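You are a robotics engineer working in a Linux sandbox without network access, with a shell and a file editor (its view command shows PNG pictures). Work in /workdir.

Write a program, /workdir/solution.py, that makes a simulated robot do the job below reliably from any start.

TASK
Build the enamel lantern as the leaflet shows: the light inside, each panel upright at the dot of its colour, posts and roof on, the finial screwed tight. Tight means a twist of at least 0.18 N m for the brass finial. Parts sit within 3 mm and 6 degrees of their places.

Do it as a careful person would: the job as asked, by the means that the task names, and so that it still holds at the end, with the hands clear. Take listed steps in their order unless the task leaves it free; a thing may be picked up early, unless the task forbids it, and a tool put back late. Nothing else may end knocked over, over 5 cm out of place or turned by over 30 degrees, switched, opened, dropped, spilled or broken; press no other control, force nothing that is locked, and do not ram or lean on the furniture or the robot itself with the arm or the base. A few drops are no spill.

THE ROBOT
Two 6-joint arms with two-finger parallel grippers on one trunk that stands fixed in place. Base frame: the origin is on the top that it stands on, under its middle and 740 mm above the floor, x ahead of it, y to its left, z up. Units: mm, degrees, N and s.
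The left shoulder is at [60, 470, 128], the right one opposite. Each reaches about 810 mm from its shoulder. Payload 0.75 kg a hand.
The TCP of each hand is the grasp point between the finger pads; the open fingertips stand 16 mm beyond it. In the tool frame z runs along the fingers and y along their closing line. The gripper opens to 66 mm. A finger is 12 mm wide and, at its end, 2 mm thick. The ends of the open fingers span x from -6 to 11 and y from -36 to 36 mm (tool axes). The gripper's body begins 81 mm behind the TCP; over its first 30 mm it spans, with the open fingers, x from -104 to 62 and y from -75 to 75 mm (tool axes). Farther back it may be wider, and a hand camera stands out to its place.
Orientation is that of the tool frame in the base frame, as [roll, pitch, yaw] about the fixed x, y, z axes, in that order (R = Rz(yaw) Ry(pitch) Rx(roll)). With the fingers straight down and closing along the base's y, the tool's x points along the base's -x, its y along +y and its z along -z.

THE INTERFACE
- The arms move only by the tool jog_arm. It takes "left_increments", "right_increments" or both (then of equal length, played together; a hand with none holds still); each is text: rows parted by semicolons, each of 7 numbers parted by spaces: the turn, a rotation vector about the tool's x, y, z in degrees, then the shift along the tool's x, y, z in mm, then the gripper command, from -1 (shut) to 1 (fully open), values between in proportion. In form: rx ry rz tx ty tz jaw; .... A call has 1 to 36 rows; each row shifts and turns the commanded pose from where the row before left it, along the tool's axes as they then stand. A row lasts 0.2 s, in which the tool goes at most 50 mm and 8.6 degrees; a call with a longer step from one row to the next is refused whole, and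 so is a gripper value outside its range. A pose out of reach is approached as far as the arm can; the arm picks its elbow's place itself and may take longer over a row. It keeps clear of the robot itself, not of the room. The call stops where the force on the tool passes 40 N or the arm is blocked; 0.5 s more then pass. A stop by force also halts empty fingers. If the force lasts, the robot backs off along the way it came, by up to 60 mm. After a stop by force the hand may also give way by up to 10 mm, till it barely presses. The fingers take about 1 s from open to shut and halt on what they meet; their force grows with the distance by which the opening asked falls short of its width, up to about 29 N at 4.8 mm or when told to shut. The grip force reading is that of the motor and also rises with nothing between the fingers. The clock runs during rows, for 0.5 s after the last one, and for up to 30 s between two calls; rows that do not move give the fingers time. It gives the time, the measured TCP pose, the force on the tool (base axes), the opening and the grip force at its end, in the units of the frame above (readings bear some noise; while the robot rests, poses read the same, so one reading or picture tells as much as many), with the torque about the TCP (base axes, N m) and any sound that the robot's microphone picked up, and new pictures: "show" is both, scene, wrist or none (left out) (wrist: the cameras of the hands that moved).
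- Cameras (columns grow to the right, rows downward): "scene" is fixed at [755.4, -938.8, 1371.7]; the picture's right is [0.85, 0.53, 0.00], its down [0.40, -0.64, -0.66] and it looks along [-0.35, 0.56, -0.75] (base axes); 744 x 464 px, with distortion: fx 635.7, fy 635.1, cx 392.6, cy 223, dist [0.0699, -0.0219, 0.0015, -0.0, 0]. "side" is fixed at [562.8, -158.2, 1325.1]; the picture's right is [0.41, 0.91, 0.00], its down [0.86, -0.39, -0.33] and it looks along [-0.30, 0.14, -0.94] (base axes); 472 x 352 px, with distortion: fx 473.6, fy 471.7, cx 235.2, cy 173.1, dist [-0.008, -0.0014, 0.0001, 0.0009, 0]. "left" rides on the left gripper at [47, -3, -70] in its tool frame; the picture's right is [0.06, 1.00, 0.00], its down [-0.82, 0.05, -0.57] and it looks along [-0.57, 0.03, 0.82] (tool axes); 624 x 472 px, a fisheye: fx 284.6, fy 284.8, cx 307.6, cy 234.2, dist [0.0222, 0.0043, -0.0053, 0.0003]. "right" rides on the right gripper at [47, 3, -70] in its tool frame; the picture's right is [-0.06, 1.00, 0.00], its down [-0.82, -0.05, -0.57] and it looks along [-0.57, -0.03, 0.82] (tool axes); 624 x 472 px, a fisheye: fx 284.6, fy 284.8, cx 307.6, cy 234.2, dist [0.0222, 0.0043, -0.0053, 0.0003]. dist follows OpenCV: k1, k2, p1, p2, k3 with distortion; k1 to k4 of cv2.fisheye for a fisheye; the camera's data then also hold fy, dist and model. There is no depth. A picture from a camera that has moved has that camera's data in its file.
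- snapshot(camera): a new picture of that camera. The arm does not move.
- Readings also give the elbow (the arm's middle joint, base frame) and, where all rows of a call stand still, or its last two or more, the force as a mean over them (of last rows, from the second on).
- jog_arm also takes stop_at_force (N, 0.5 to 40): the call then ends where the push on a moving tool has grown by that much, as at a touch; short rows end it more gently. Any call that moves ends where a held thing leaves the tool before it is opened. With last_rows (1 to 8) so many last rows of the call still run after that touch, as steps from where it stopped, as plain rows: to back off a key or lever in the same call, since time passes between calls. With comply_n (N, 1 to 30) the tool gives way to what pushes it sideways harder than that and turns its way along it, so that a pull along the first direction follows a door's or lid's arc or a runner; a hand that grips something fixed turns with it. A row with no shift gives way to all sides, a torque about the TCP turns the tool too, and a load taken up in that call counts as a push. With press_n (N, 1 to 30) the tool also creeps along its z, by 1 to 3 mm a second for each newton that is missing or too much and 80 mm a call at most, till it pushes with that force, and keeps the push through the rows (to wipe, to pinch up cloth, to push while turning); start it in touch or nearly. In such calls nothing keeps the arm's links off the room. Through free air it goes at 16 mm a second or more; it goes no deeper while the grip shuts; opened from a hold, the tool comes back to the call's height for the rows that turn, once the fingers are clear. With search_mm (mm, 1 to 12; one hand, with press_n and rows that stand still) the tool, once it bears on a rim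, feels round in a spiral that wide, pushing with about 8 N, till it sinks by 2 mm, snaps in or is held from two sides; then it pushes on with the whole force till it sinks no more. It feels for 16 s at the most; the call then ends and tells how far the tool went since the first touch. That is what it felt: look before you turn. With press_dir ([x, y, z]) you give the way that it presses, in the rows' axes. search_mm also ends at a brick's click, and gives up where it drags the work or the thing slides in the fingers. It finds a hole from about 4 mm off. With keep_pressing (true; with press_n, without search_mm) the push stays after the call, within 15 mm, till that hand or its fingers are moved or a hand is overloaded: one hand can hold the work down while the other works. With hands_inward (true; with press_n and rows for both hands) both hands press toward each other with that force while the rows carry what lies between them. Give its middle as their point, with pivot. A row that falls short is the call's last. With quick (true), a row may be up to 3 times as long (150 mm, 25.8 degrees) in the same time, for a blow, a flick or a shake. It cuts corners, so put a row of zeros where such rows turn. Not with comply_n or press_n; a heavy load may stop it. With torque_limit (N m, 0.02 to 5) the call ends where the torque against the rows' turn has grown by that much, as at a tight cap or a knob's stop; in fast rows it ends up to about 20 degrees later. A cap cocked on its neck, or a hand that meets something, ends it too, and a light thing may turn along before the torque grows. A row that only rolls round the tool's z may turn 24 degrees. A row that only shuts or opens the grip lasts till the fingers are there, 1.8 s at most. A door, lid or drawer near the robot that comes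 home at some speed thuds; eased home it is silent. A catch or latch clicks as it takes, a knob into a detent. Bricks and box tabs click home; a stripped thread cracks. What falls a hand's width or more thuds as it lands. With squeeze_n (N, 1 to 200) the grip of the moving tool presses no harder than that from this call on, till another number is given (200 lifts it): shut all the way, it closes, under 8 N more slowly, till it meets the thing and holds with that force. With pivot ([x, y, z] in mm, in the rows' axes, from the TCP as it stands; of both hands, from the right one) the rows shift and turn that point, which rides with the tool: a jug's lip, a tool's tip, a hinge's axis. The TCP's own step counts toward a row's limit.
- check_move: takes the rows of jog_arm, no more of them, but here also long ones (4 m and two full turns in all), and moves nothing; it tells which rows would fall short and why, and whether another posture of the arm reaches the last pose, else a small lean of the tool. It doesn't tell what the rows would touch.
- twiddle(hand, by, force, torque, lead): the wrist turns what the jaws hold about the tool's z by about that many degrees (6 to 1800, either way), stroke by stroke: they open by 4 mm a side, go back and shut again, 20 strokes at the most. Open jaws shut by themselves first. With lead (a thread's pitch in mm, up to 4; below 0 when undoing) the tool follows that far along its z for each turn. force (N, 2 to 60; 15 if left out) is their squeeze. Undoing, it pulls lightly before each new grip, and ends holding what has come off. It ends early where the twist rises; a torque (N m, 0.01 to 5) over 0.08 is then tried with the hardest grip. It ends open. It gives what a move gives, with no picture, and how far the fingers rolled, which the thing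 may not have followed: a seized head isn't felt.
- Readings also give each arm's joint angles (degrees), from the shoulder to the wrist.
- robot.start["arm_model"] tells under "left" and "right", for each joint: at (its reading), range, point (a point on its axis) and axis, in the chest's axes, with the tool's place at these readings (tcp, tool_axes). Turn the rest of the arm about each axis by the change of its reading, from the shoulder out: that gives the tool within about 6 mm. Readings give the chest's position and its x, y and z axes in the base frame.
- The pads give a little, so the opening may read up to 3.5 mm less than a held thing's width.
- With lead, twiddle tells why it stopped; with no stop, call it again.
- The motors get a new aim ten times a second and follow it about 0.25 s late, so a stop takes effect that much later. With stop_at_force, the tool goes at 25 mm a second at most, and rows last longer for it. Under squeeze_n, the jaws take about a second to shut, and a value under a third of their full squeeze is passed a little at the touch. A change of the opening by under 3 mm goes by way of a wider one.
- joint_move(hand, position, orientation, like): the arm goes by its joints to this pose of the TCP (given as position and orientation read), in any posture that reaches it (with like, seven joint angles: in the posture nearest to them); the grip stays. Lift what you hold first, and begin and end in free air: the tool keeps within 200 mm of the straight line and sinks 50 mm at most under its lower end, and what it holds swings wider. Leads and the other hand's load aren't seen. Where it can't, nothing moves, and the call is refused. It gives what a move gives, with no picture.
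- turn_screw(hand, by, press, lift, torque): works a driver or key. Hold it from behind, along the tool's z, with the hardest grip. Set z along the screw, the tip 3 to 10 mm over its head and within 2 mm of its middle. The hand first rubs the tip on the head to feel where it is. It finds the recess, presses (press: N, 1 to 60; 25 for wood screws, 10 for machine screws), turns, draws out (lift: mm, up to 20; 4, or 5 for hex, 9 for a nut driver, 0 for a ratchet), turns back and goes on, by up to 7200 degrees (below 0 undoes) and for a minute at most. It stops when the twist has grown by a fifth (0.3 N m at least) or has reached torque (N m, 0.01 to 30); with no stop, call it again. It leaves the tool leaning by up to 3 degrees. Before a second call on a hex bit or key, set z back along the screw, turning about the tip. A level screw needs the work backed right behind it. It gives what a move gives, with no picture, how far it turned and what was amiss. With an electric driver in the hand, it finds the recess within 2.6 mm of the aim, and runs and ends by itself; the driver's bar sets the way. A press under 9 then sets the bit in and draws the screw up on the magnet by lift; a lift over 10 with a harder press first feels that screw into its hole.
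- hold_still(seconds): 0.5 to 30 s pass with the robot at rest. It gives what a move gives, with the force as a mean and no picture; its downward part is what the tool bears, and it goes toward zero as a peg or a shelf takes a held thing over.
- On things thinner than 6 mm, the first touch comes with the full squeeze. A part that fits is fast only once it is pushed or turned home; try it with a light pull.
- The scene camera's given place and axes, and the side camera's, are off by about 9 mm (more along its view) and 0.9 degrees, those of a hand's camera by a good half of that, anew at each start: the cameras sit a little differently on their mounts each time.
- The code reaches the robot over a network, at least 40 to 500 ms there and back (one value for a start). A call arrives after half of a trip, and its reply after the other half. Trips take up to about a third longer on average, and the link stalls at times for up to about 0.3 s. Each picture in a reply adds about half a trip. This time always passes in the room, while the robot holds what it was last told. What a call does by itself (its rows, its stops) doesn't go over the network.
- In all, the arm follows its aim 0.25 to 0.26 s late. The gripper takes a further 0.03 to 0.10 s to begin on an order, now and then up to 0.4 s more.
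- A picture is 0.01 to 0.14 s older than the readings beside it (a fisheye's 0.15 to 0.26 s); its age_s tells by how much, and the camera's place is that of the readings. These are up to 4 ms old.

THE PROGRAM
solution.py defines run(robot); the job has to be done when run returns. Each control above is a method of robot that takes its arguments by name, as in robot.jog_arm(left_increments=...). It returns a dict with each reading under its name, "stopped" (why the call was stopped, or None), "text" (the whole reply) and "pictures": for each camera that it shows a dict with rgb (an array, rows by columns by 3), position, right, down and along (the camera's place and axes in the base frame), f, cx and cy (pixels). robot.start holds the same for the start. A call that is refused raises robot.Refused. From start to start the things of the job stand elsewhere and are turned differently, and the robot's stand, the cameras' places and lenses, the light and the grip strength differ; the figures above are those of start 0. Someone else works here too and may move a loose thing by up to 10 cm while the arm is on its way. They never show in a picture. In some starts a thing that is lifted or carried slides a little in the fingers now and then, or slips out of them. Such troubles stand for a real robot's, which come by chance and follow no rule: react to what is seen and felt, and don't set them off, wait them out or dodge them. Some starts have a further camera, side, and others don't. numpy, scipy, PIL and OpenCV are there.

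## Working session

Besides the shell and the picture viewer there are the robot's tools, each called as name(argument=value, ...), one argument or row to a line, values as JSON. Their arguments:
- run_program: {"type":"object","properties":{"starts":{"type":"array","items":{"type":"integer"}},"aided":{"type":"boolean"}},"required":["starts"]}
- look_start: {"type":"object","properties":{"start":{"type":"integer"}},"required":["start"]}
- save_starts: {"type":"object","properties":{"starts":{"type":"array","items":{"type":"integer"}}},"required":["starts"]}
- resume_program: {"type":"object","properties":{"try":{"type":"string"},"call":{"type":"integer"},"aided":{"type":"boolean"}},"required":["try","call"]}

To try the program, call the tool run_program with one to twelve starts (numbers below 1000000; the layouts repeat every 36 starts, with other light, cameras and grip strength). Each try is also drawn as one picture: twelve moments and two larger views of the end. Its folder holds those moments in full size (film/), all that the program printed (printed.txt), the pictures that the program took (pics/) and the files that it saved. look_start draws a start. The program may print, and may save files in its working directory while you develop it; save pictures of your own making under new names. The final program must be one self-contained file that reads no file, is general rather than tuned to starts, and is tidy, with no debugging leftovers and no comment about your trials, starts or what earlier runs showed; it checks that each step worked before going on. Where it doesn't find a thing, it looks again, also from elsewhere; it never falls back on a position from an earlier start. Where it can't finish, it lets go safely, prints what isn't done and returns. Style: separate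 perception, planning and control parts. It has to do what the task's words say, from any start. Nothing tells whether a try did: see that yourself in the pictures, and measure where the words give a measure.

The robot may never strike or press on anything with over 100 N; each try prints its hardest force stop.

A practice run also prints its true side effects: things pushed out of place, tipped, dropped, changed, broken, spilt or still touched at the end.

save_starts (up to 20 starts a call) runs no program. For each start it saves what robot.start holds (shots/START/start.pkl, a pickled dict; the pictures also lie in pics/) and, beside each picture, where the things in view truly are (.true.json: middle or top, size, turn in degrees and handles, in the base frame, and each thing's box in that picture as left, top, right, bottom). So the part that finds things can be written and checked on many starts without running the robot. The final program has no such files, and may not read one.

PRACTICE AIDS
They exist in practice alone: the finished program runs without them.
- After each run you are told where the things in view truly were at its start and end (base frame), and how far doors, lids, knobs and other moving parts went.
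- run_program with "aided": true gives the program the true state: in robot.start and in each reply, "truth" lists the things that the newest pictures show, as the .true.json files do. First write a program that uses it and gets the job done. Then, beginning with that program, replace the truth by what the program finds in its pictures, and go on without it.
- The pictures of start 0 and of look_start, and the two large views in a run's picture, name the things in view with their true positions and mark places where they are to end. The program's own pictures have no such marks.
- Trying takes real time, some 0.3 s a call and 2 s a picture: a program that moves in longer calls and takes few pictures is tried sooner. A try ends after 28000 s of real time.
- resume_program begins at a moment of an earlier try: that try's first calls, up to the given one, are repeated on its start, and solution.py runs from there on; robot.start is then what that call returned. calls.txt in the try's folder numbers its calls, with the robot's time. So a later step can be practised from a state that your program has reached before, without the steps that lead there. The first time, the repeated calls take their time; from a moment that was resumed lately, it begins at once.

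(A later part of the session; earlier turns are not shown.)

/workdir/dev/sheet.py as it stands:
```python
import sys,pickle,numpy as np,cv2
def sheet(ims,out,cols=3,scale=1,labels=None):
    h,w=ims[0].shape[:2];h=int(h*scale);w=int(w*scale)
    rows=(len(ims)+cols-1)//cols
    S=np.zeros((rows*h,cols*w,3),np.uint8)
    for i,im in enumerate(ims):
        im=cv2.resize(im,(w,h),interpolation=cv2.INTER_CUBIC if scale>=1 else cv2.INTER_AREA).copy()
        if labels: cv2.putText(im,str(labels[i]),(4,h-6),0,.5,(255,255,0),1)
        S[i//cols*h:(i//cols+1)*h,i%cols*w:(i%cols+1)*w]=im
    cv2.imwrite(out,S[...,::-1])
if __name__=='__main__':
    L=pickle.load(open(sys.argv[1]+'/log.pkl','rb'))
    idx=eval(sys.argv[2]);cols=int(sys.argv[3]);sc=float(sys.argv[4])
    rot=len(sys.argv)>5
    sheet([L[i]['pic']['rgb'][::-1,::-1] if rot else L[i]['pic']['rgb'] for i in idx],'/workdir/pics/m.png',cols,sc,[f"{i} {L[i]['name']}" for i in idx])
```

View /workdir/pics/m.png

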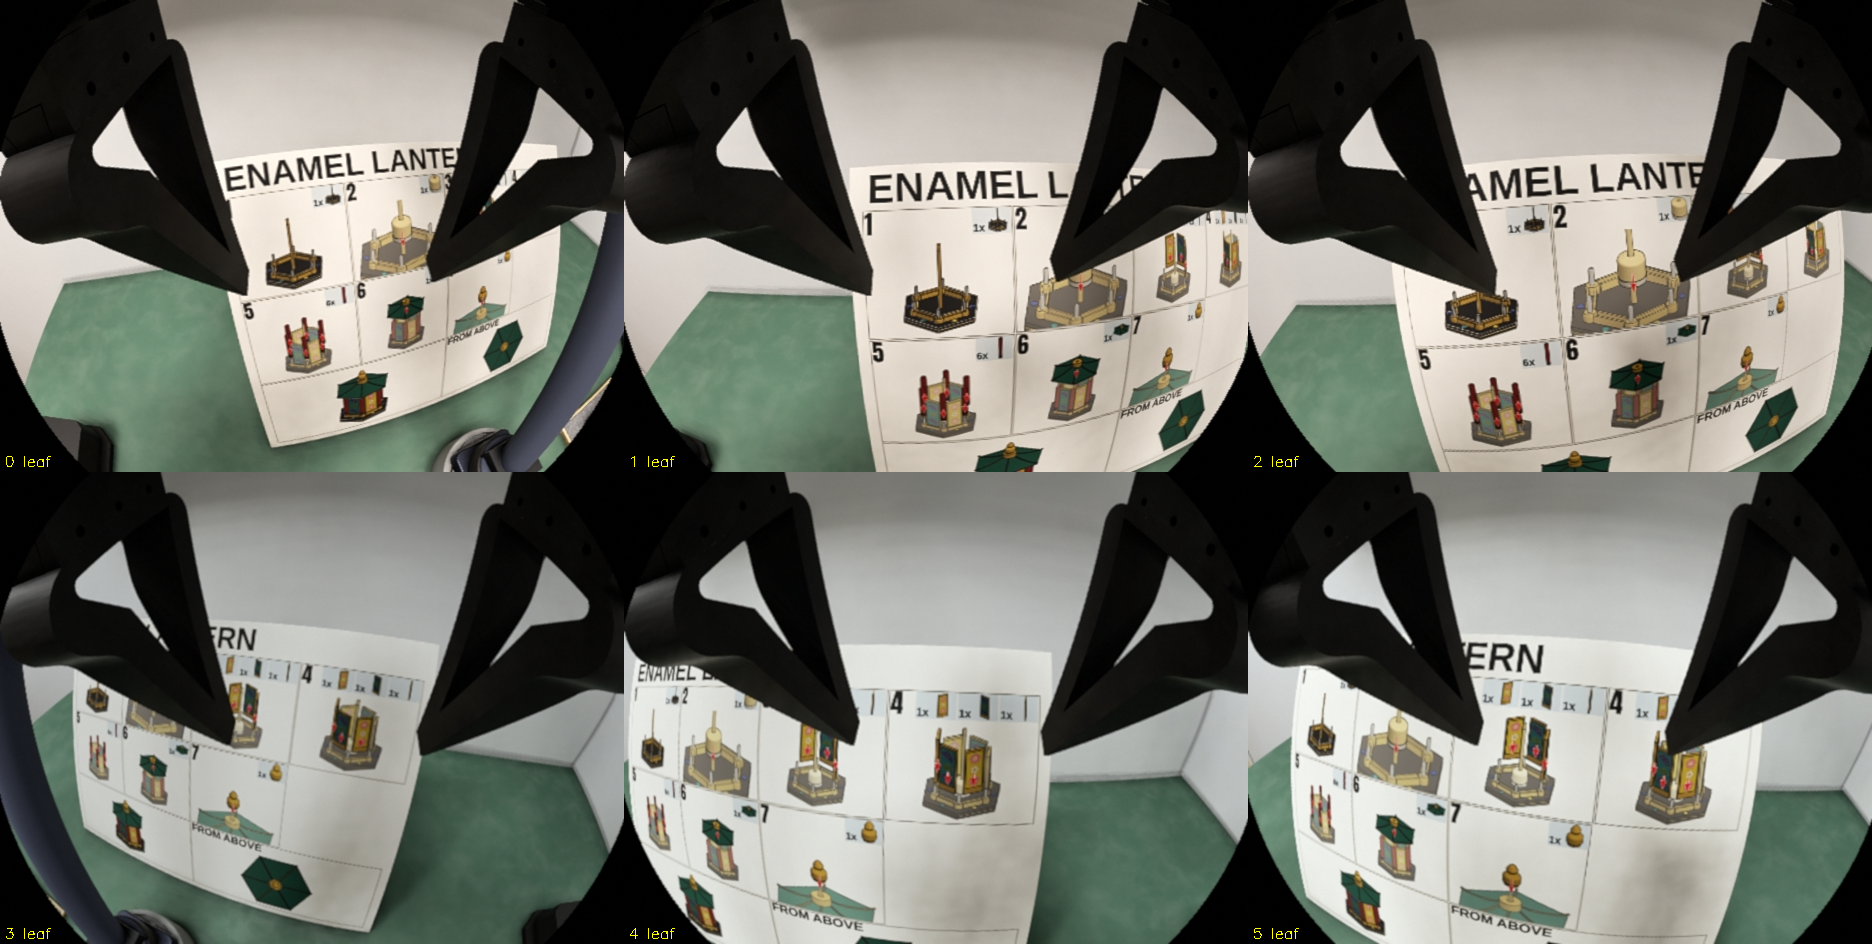

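```bash
cd /workdir; python3 dev/sheet.py runs/004_start11 "[6,7,9,11,12,13]" 2 1.5; cp pics/m.png pics/m1.png;  python3 dev/sheet.py runs/004_start11 "[14,16,17,18,19,20]" 2 1.5; cp pics/m.png pics/m2.png
```

```text
(no output)
```

View /workdir/pics/m1.png

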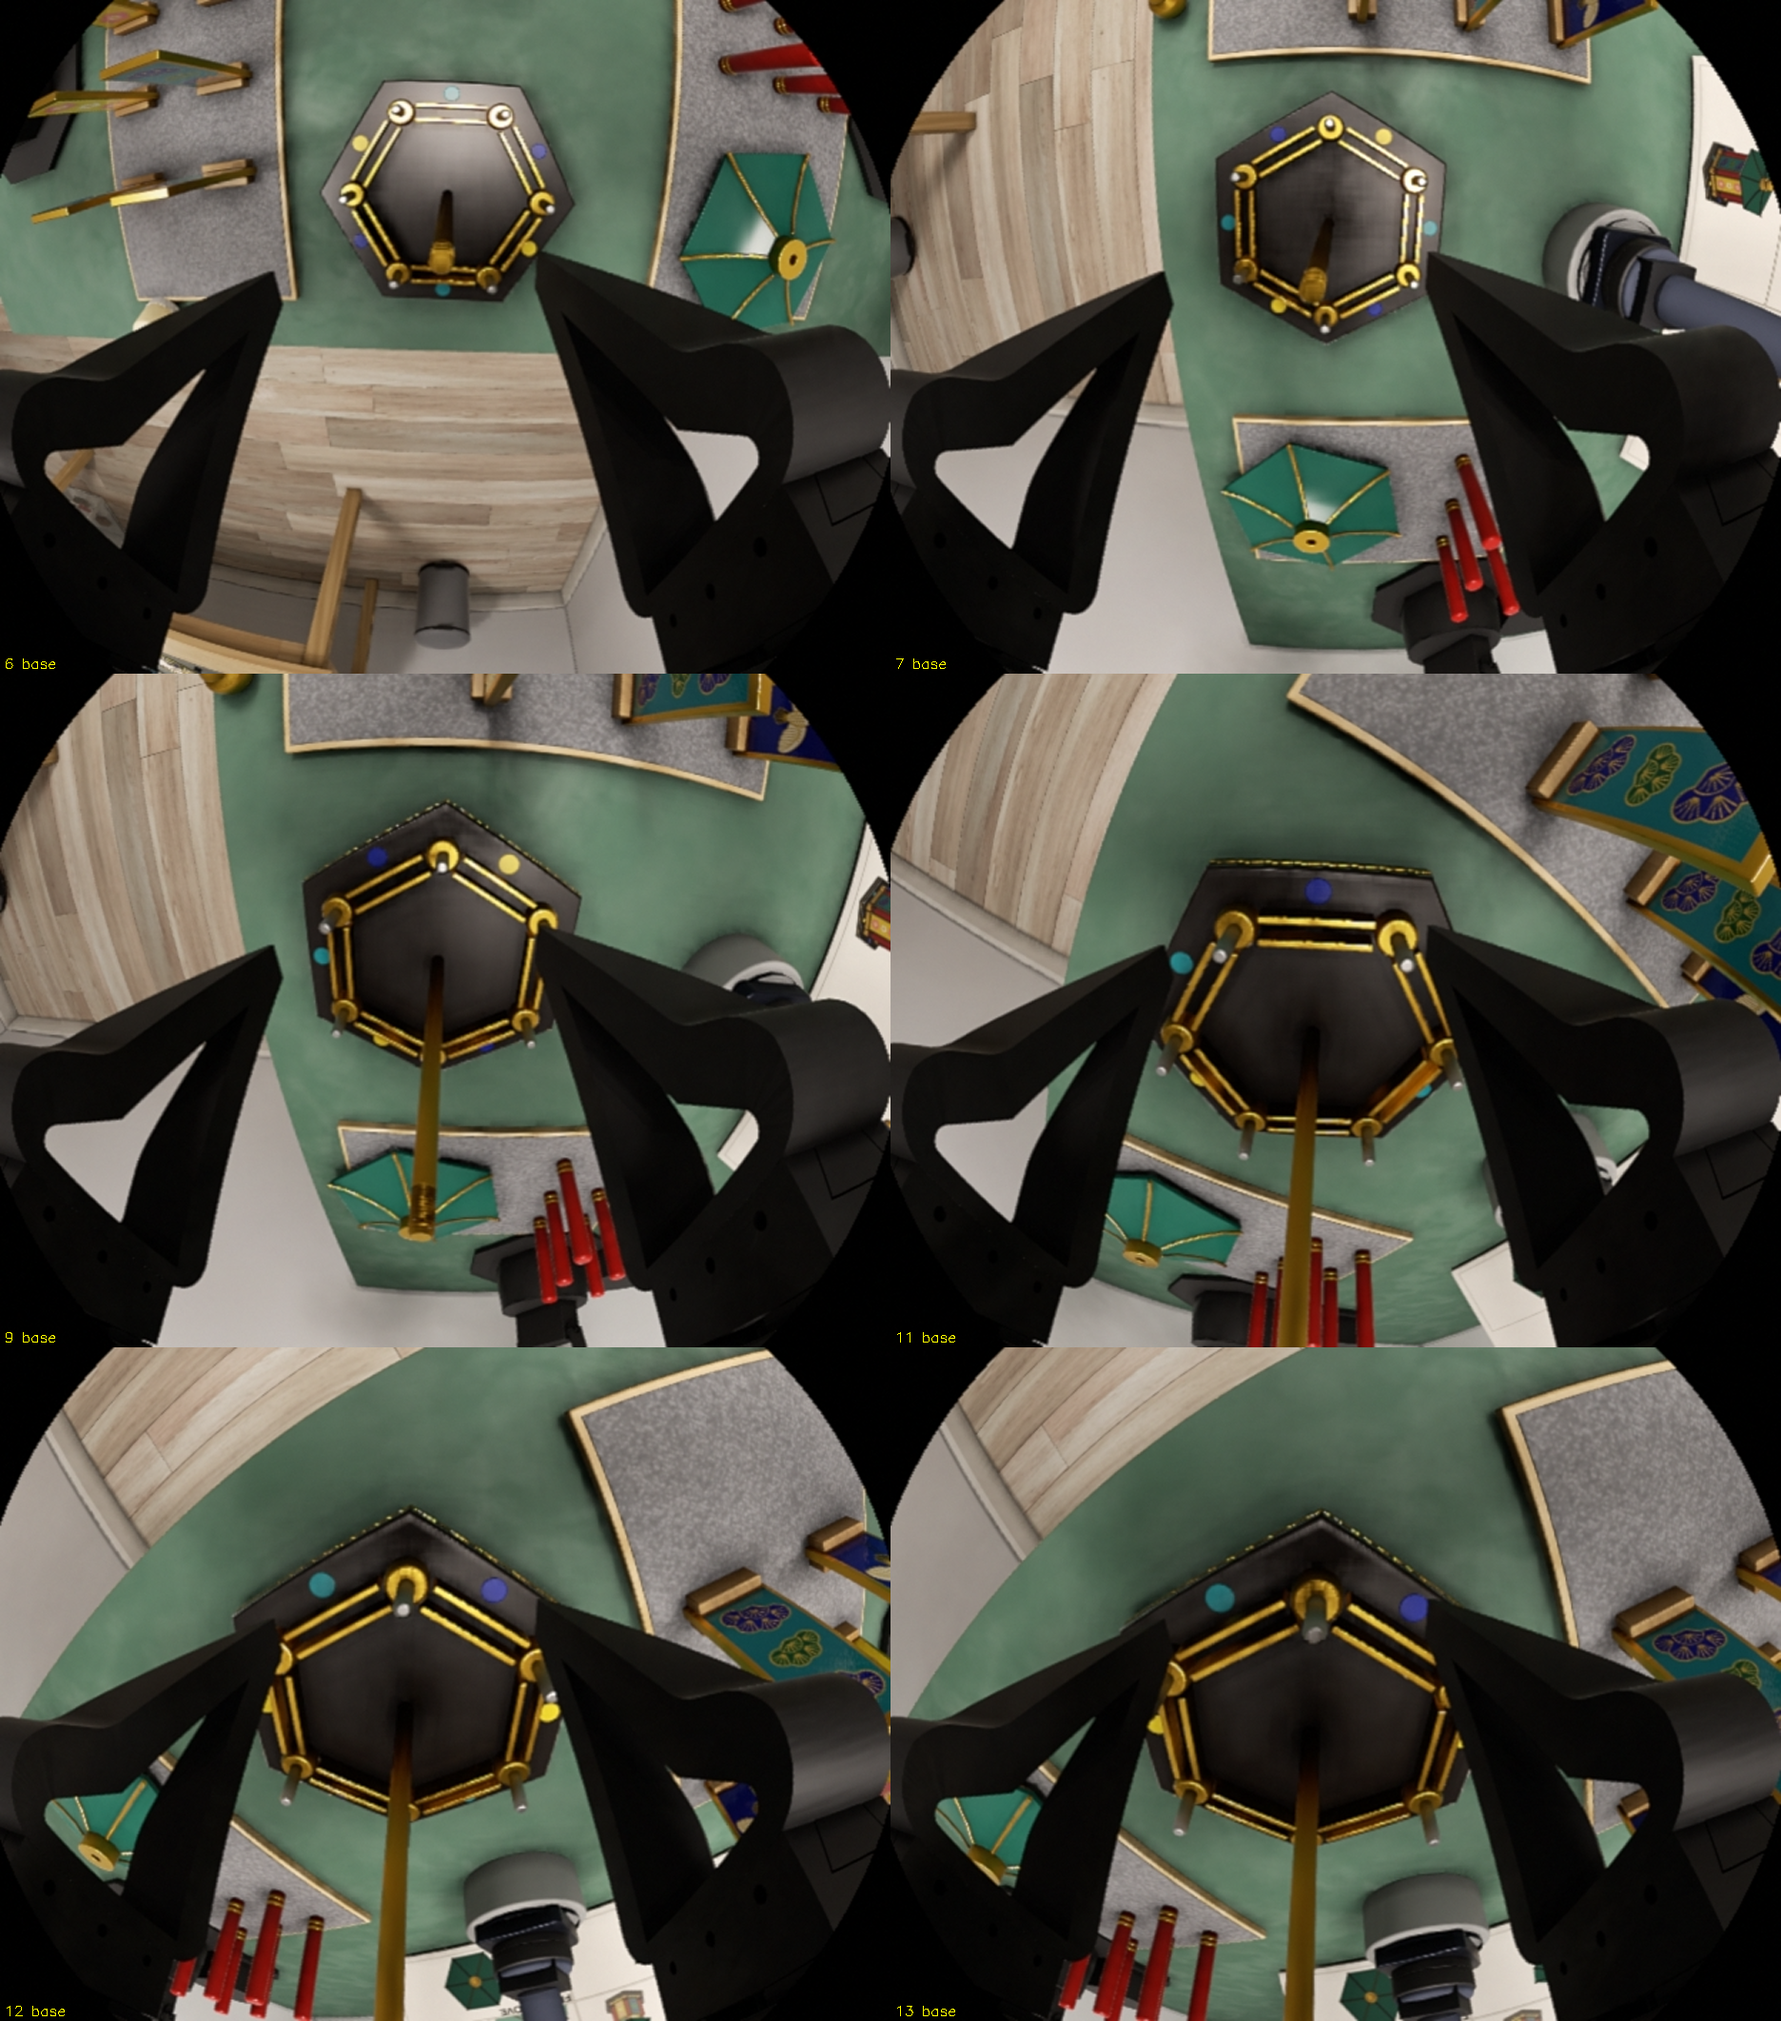

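View /workdir/pics/m2.png

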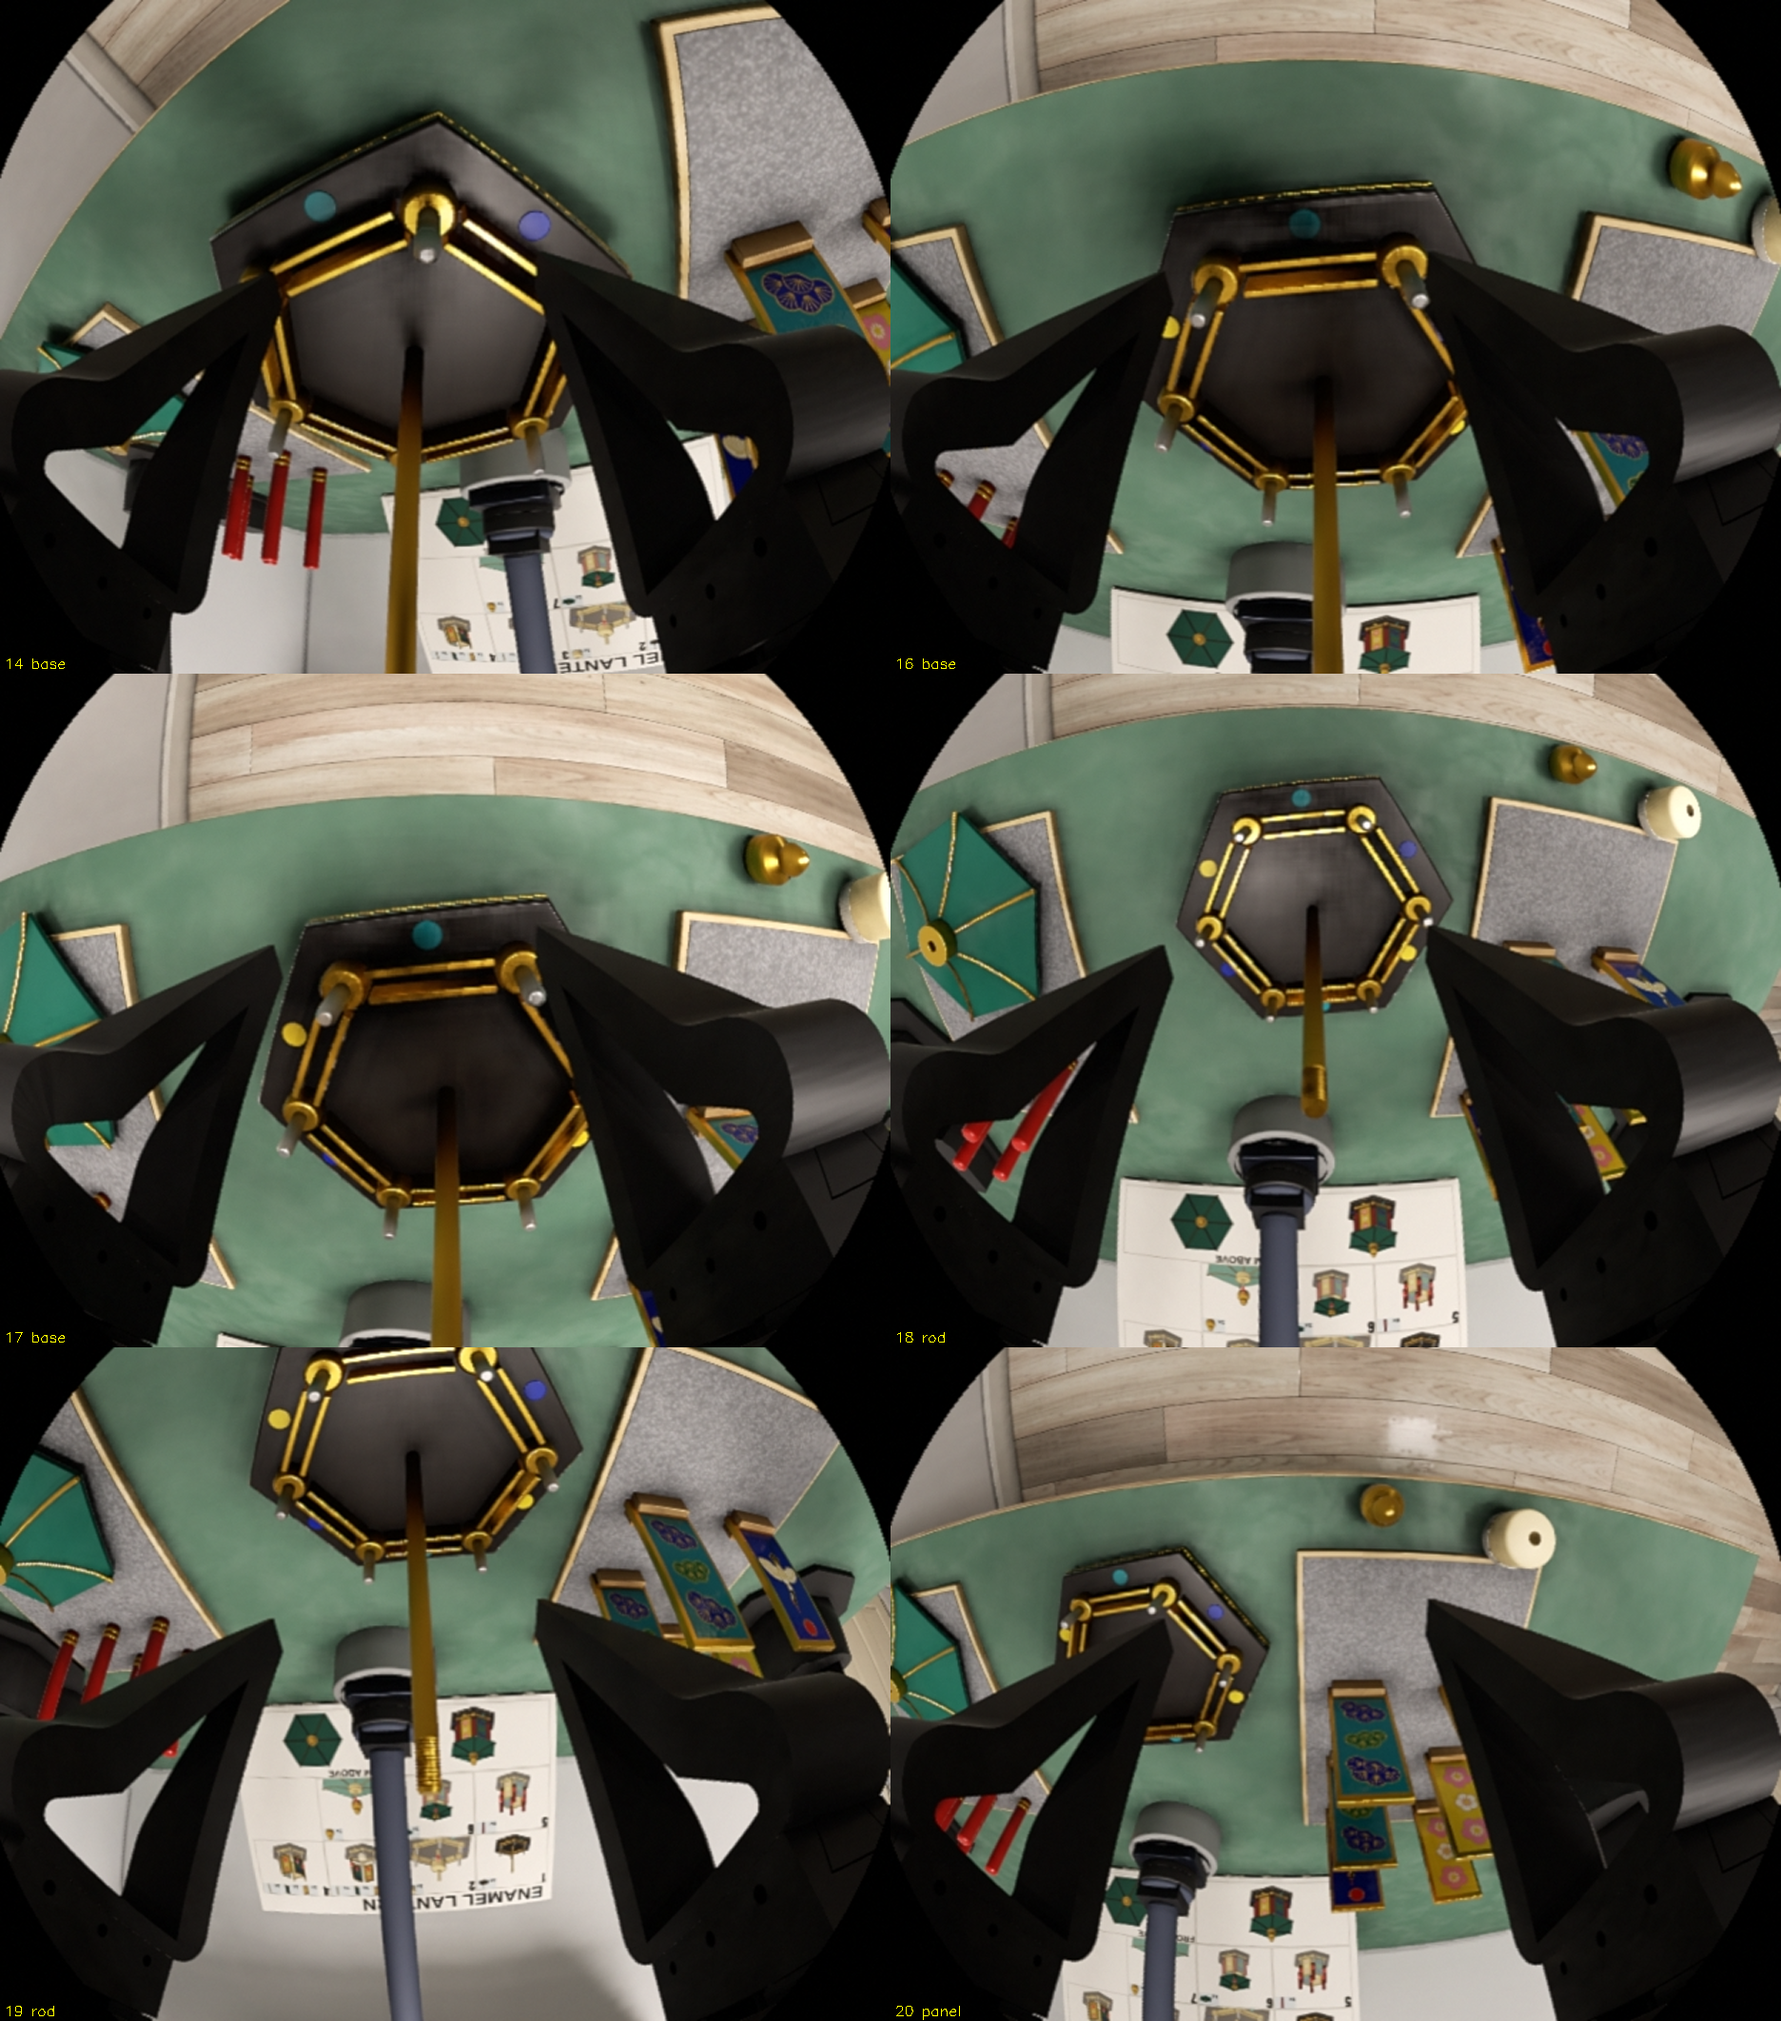

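```bash
cd /workdir; python3 dev/sheet.py runs/004_start11 "[21,22,25,26,27,30,33,35,38]" 3 1
```

```text
(no output)
```

View /workdir/pics/m.png

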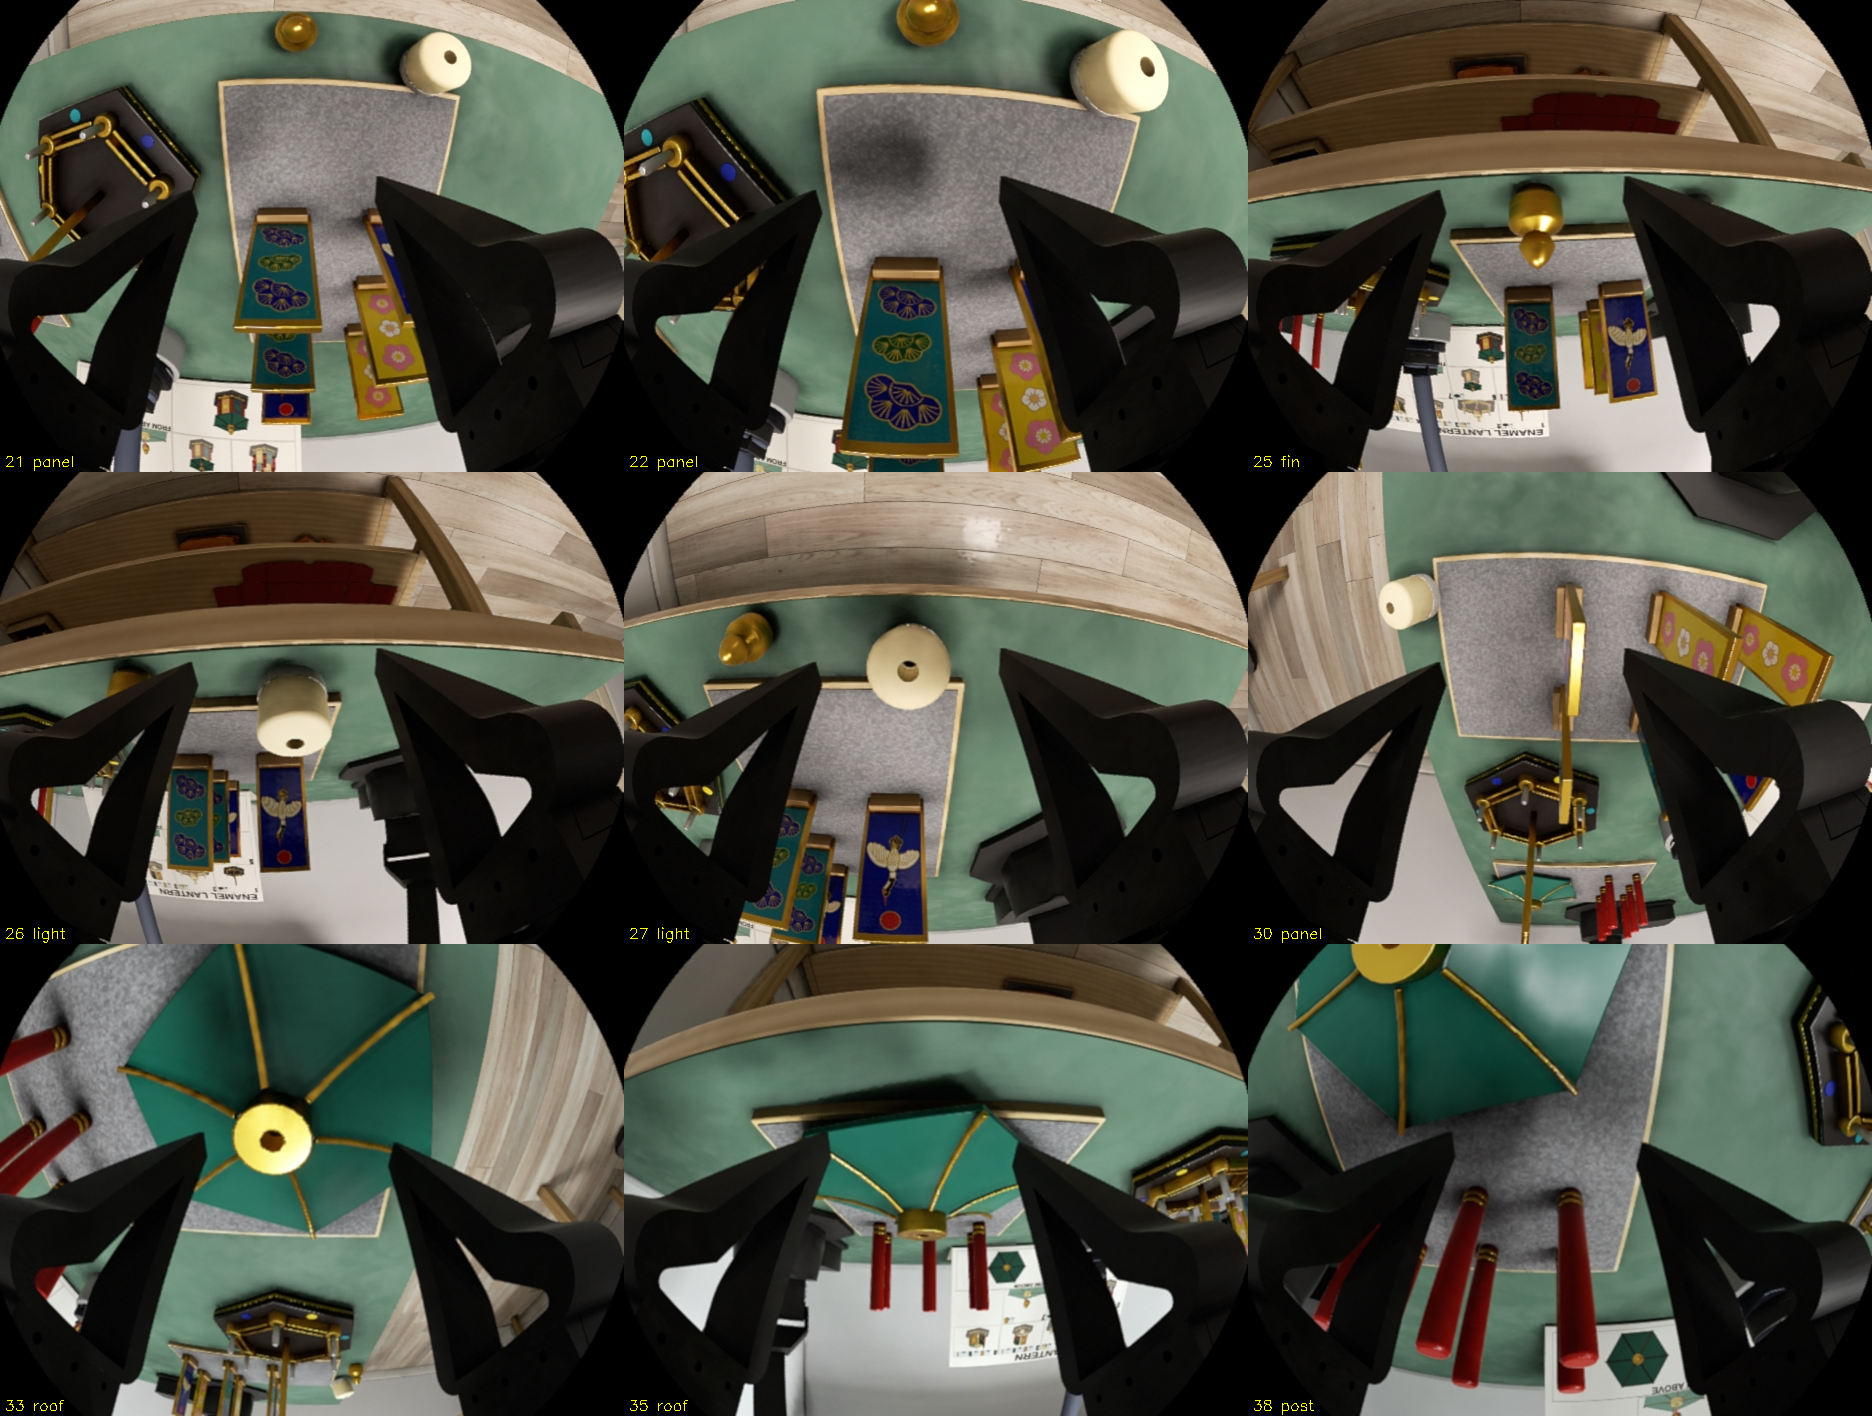

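```bash
cd /workdir; cat > dev/crop.py <<'E'
import sys,pickle,numpy as np,cv2
from sheet import sheet
def crops(L,items,out,size=450,cols=3,gamma=1):
    ims=[]
    for i,x,y,h in items:
        im=L[i]['pic']['rgb'] if not isinstance(L[i],np.ndarray) else L[i]
        s=size/(2*h)
        M=np.array([[s,0,-(x-h)*s],[0,s,-(y-h)*s]],float)
        c=cv2.warpAffine(im,M,(size,size),flags=cv2.INTER_CUBIC)
        c=(255*(c/255.)**gamma).astype(np.uint8)
        ims.append(c)
    sheet(ims,out,cols,1,[str(i) for i in items])
if __name__=='__main__':
    L=pickle.load(open(sys.argv[1]+'/log.pkl','rb'))
    crops(L,eval(sys.argv[2]),'/workdir/pics/m.png',gamma=float(sys.argv[3]) if len(sys.argv)>3 else 1)
E
python3 dev/crop.py runs/004_start11 "[(14,320,170,70),(16,300,200,90),(22,60,170,70),(25,290,225,50),(26,295,240,55),(35,300,260,60)]" 0.7
```

```text
(no output)
```

View /workdir/pics/m.png

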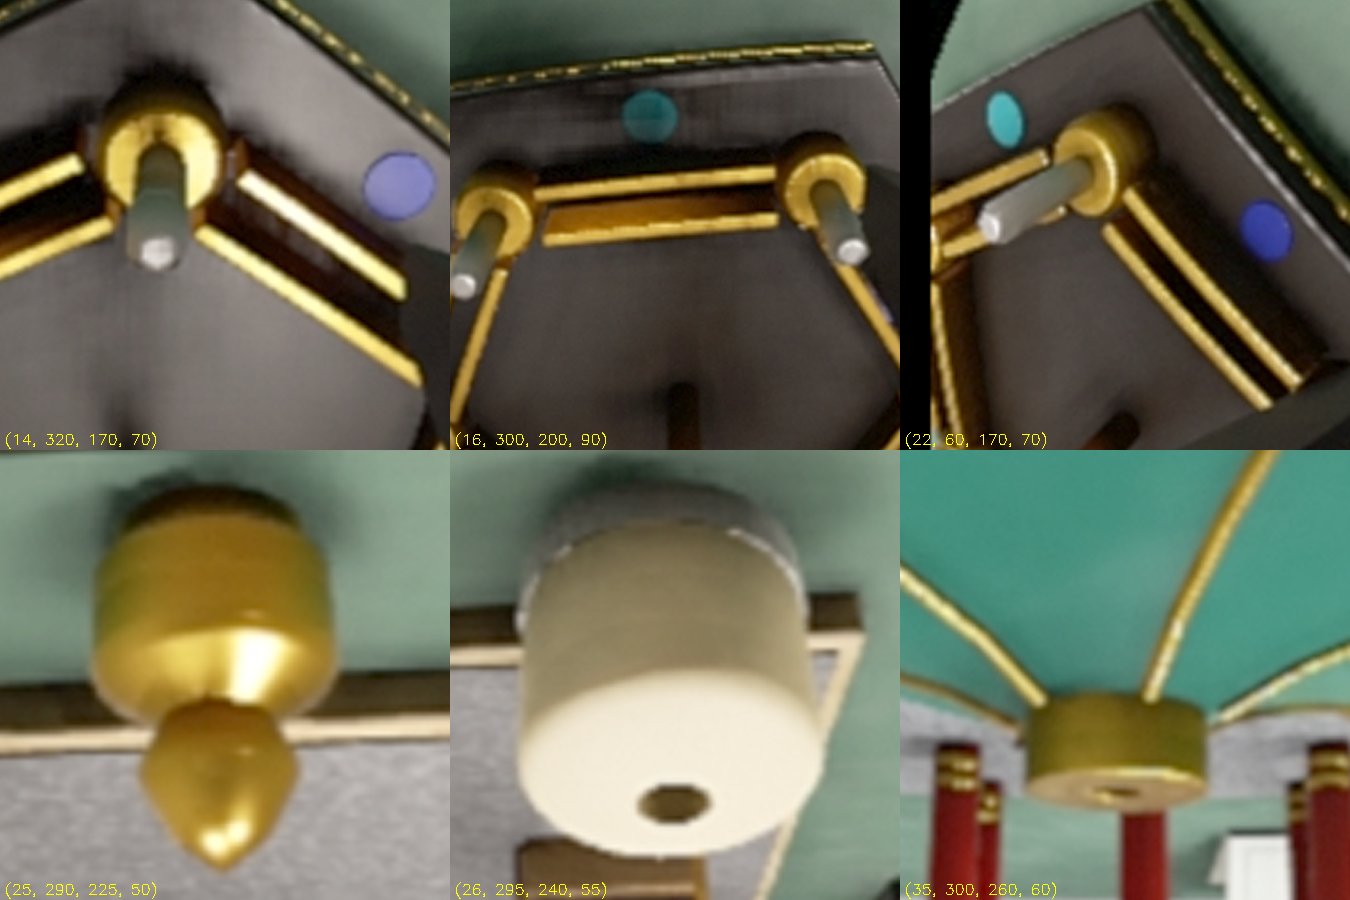

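```bash
cd /workdir; cat > dev/v0.py <<'E'
import numpy as np,cv2,pickle
from scipy.spatial.transform import Rotation as Rot
from scipy.optimize import least_squares
np.set_printoptions(precision=2,suppress=True,linewidth=200)
def rv(v): return Rot.from_rotvec(np.array(v,float),degrees=True).as_matrix()
def rpy(o): return Rot.from_euler('xyz',o,degrees=True).as_matrix()
def logr(R): return Rot.from_matrix(R).as_rotvec(degrees=True)
def pose(R=np.eye(3),p=(0,0,0)):
    T=np.eye(4);T[:3,:3]=R;T[:3,3]=p;return T
def ex(x): return pose(rv(x[:3]),x[3:6])
def lg(T): return np.r_[logr(T[:3,:3]),T[:3,3]]
inv=np.linalg.inv
def ap(T,P): return P@T[:3,:3].T+T[:3,3]
def campose(pic):
    R=np.c_[pic['right'],pic['down'],pic['along']];u,_,v=np.linalg.svd(R)
    return pose(u@v,pic['position'])
def proj(pic,P):
    r=np.hypot(P[...,0],P[...,1])+1e-9;th=np.arctan2(r,P[...,2]);k=pic['dist'];t2=th*th
    d=th*(1+t2*(k[0]+t2*(k[1]+t2*(k[2]+t2*k[3]))))/r
    return np.stack([pic['f']*d*P[...,0]+pic['cx'],pic['fy']*d*P[...,1]+pic['cy']],-1)
def ray(pic,uv):
    uv=np.array(uv,float);x=(uv[...,0]-pic['cx'])/pic['f'];y=(uv[...,1]-pic['cy'])/pic['fy'];d=np.hypot(x,y)+1e-9;th=d.copy();k=pic['dist']
    for i in range(8):
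        t2=th*th;th=d/(1+t2*(k[0]+t2*(k[1]+t2*(k[2]+t2*k[3]))))
    s=np.sin(th)/d
    return np.stack([x*s,y*s,np.cos(th)],-1)
def ortho(pic,T,z,c,half,res=.5):
    g=np.arange(-half,half,res);X,Y=np.meshgrid(g+c[0],-g+c[1])
    uv=proj(pic,ap(inv(T),np.stack([X,Y,np.full_like(X,z)],-1))).astype(np.float32)
    return cv2.remap(pic['rgb'],uv[...,0],uv[...,1],cv2.INTER_CUBIC)
E
cat > dev/t1.py <<'E'
from v0 import *
from sheet import sheet
L=pickle.load(open('/workdir/runs/004_start11/log.pkl','rb'))
ims=[]
for i in [6,7,8,9,10,11]:
    p=L[i]['pic'];ims.append(ortho(p,campose(p),20,(223,-21),120,.6))
sheet(ims,'/workdir/pics/m.png',3,1)
for i in [6,30,33]:
    l=L[i];s=l['side'];T=pose(rpy(l['read'][s+'_orientation']),l['read'][s+'_position'])
    print(inv(T)@campose(l['pic']),{k:v for k,v in l['pic'].items() if k!='rgb'})
E
cd dev; python3 t1.py
```

```text
[[ -0.06  -0.82  -0.57  49.02]
 [  1.    -0.05  -0.03   2.61]
 [ -0.    -0.57   0.82 -70.43]
 [  0.     0.     0.     1.  ]] {'position': array([184. , -26.4, 308.2]), 'right': array([-0.  ,  1.  , -0.01]), 'down': array([0.9 , 0.01, 0.43]), 'along': array([ 0.43, -0.01, -0.9 ]), 'f': 284.6, 'cx': 307.6, 'cy': 234.2, 'fy': 284.8, 'dist': array([ 0.02,  0.  , -0.01,  0.  ]), 'model': 'fisheye', 'age_s': 0.158}
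[[ -0.06  -0.82  -0.57  47.8 ]
 [  1.    -0.05  -0.03   4.33]
 [ -0.    -0.58   0.82 -70.59]
 [  0.     0.     0.     1.  ]] {'position': array([ 211. , -332.9,  230.5]), 'right': array([-1., -0., -0.]), 'down': array([-0.  ,  0.82,  0.58]), 'along': array([ 0.  ,  0.58, -0.82]), 'f': 284.6, 'cx': 307.6, 'cy': 234.2, 'fy': 284.8, 'dist': array([ 0.02,  0.  , -0.01,  0.  ]), 'model': 'fisheye', 'age_s': 0.181}
[[  0.06  -0.82  -0.57  47.32]
 [  1.     0.05   0.03  -2.51]
 [  0.    -0.57   0.82 -69.72]
 [  0.     0.     0.     1.  ]] {'position': array([250.8, 309.7, 160.4]), 'right': array([1.  , 0.01, 0.  ]), 'down': array([ 0.01, -0.81,  0.58]), 'along': array([ 0.01, -0.58, -0.81]), 'f': 284.6, 'cx': 307.6, 'cy': 234.2, 'fy': 284.8, 'dist': array([ 0.02,  0.  , -0.01,  0.  ]), 'model': 'fisheye', 'age_s': 0.172}
```

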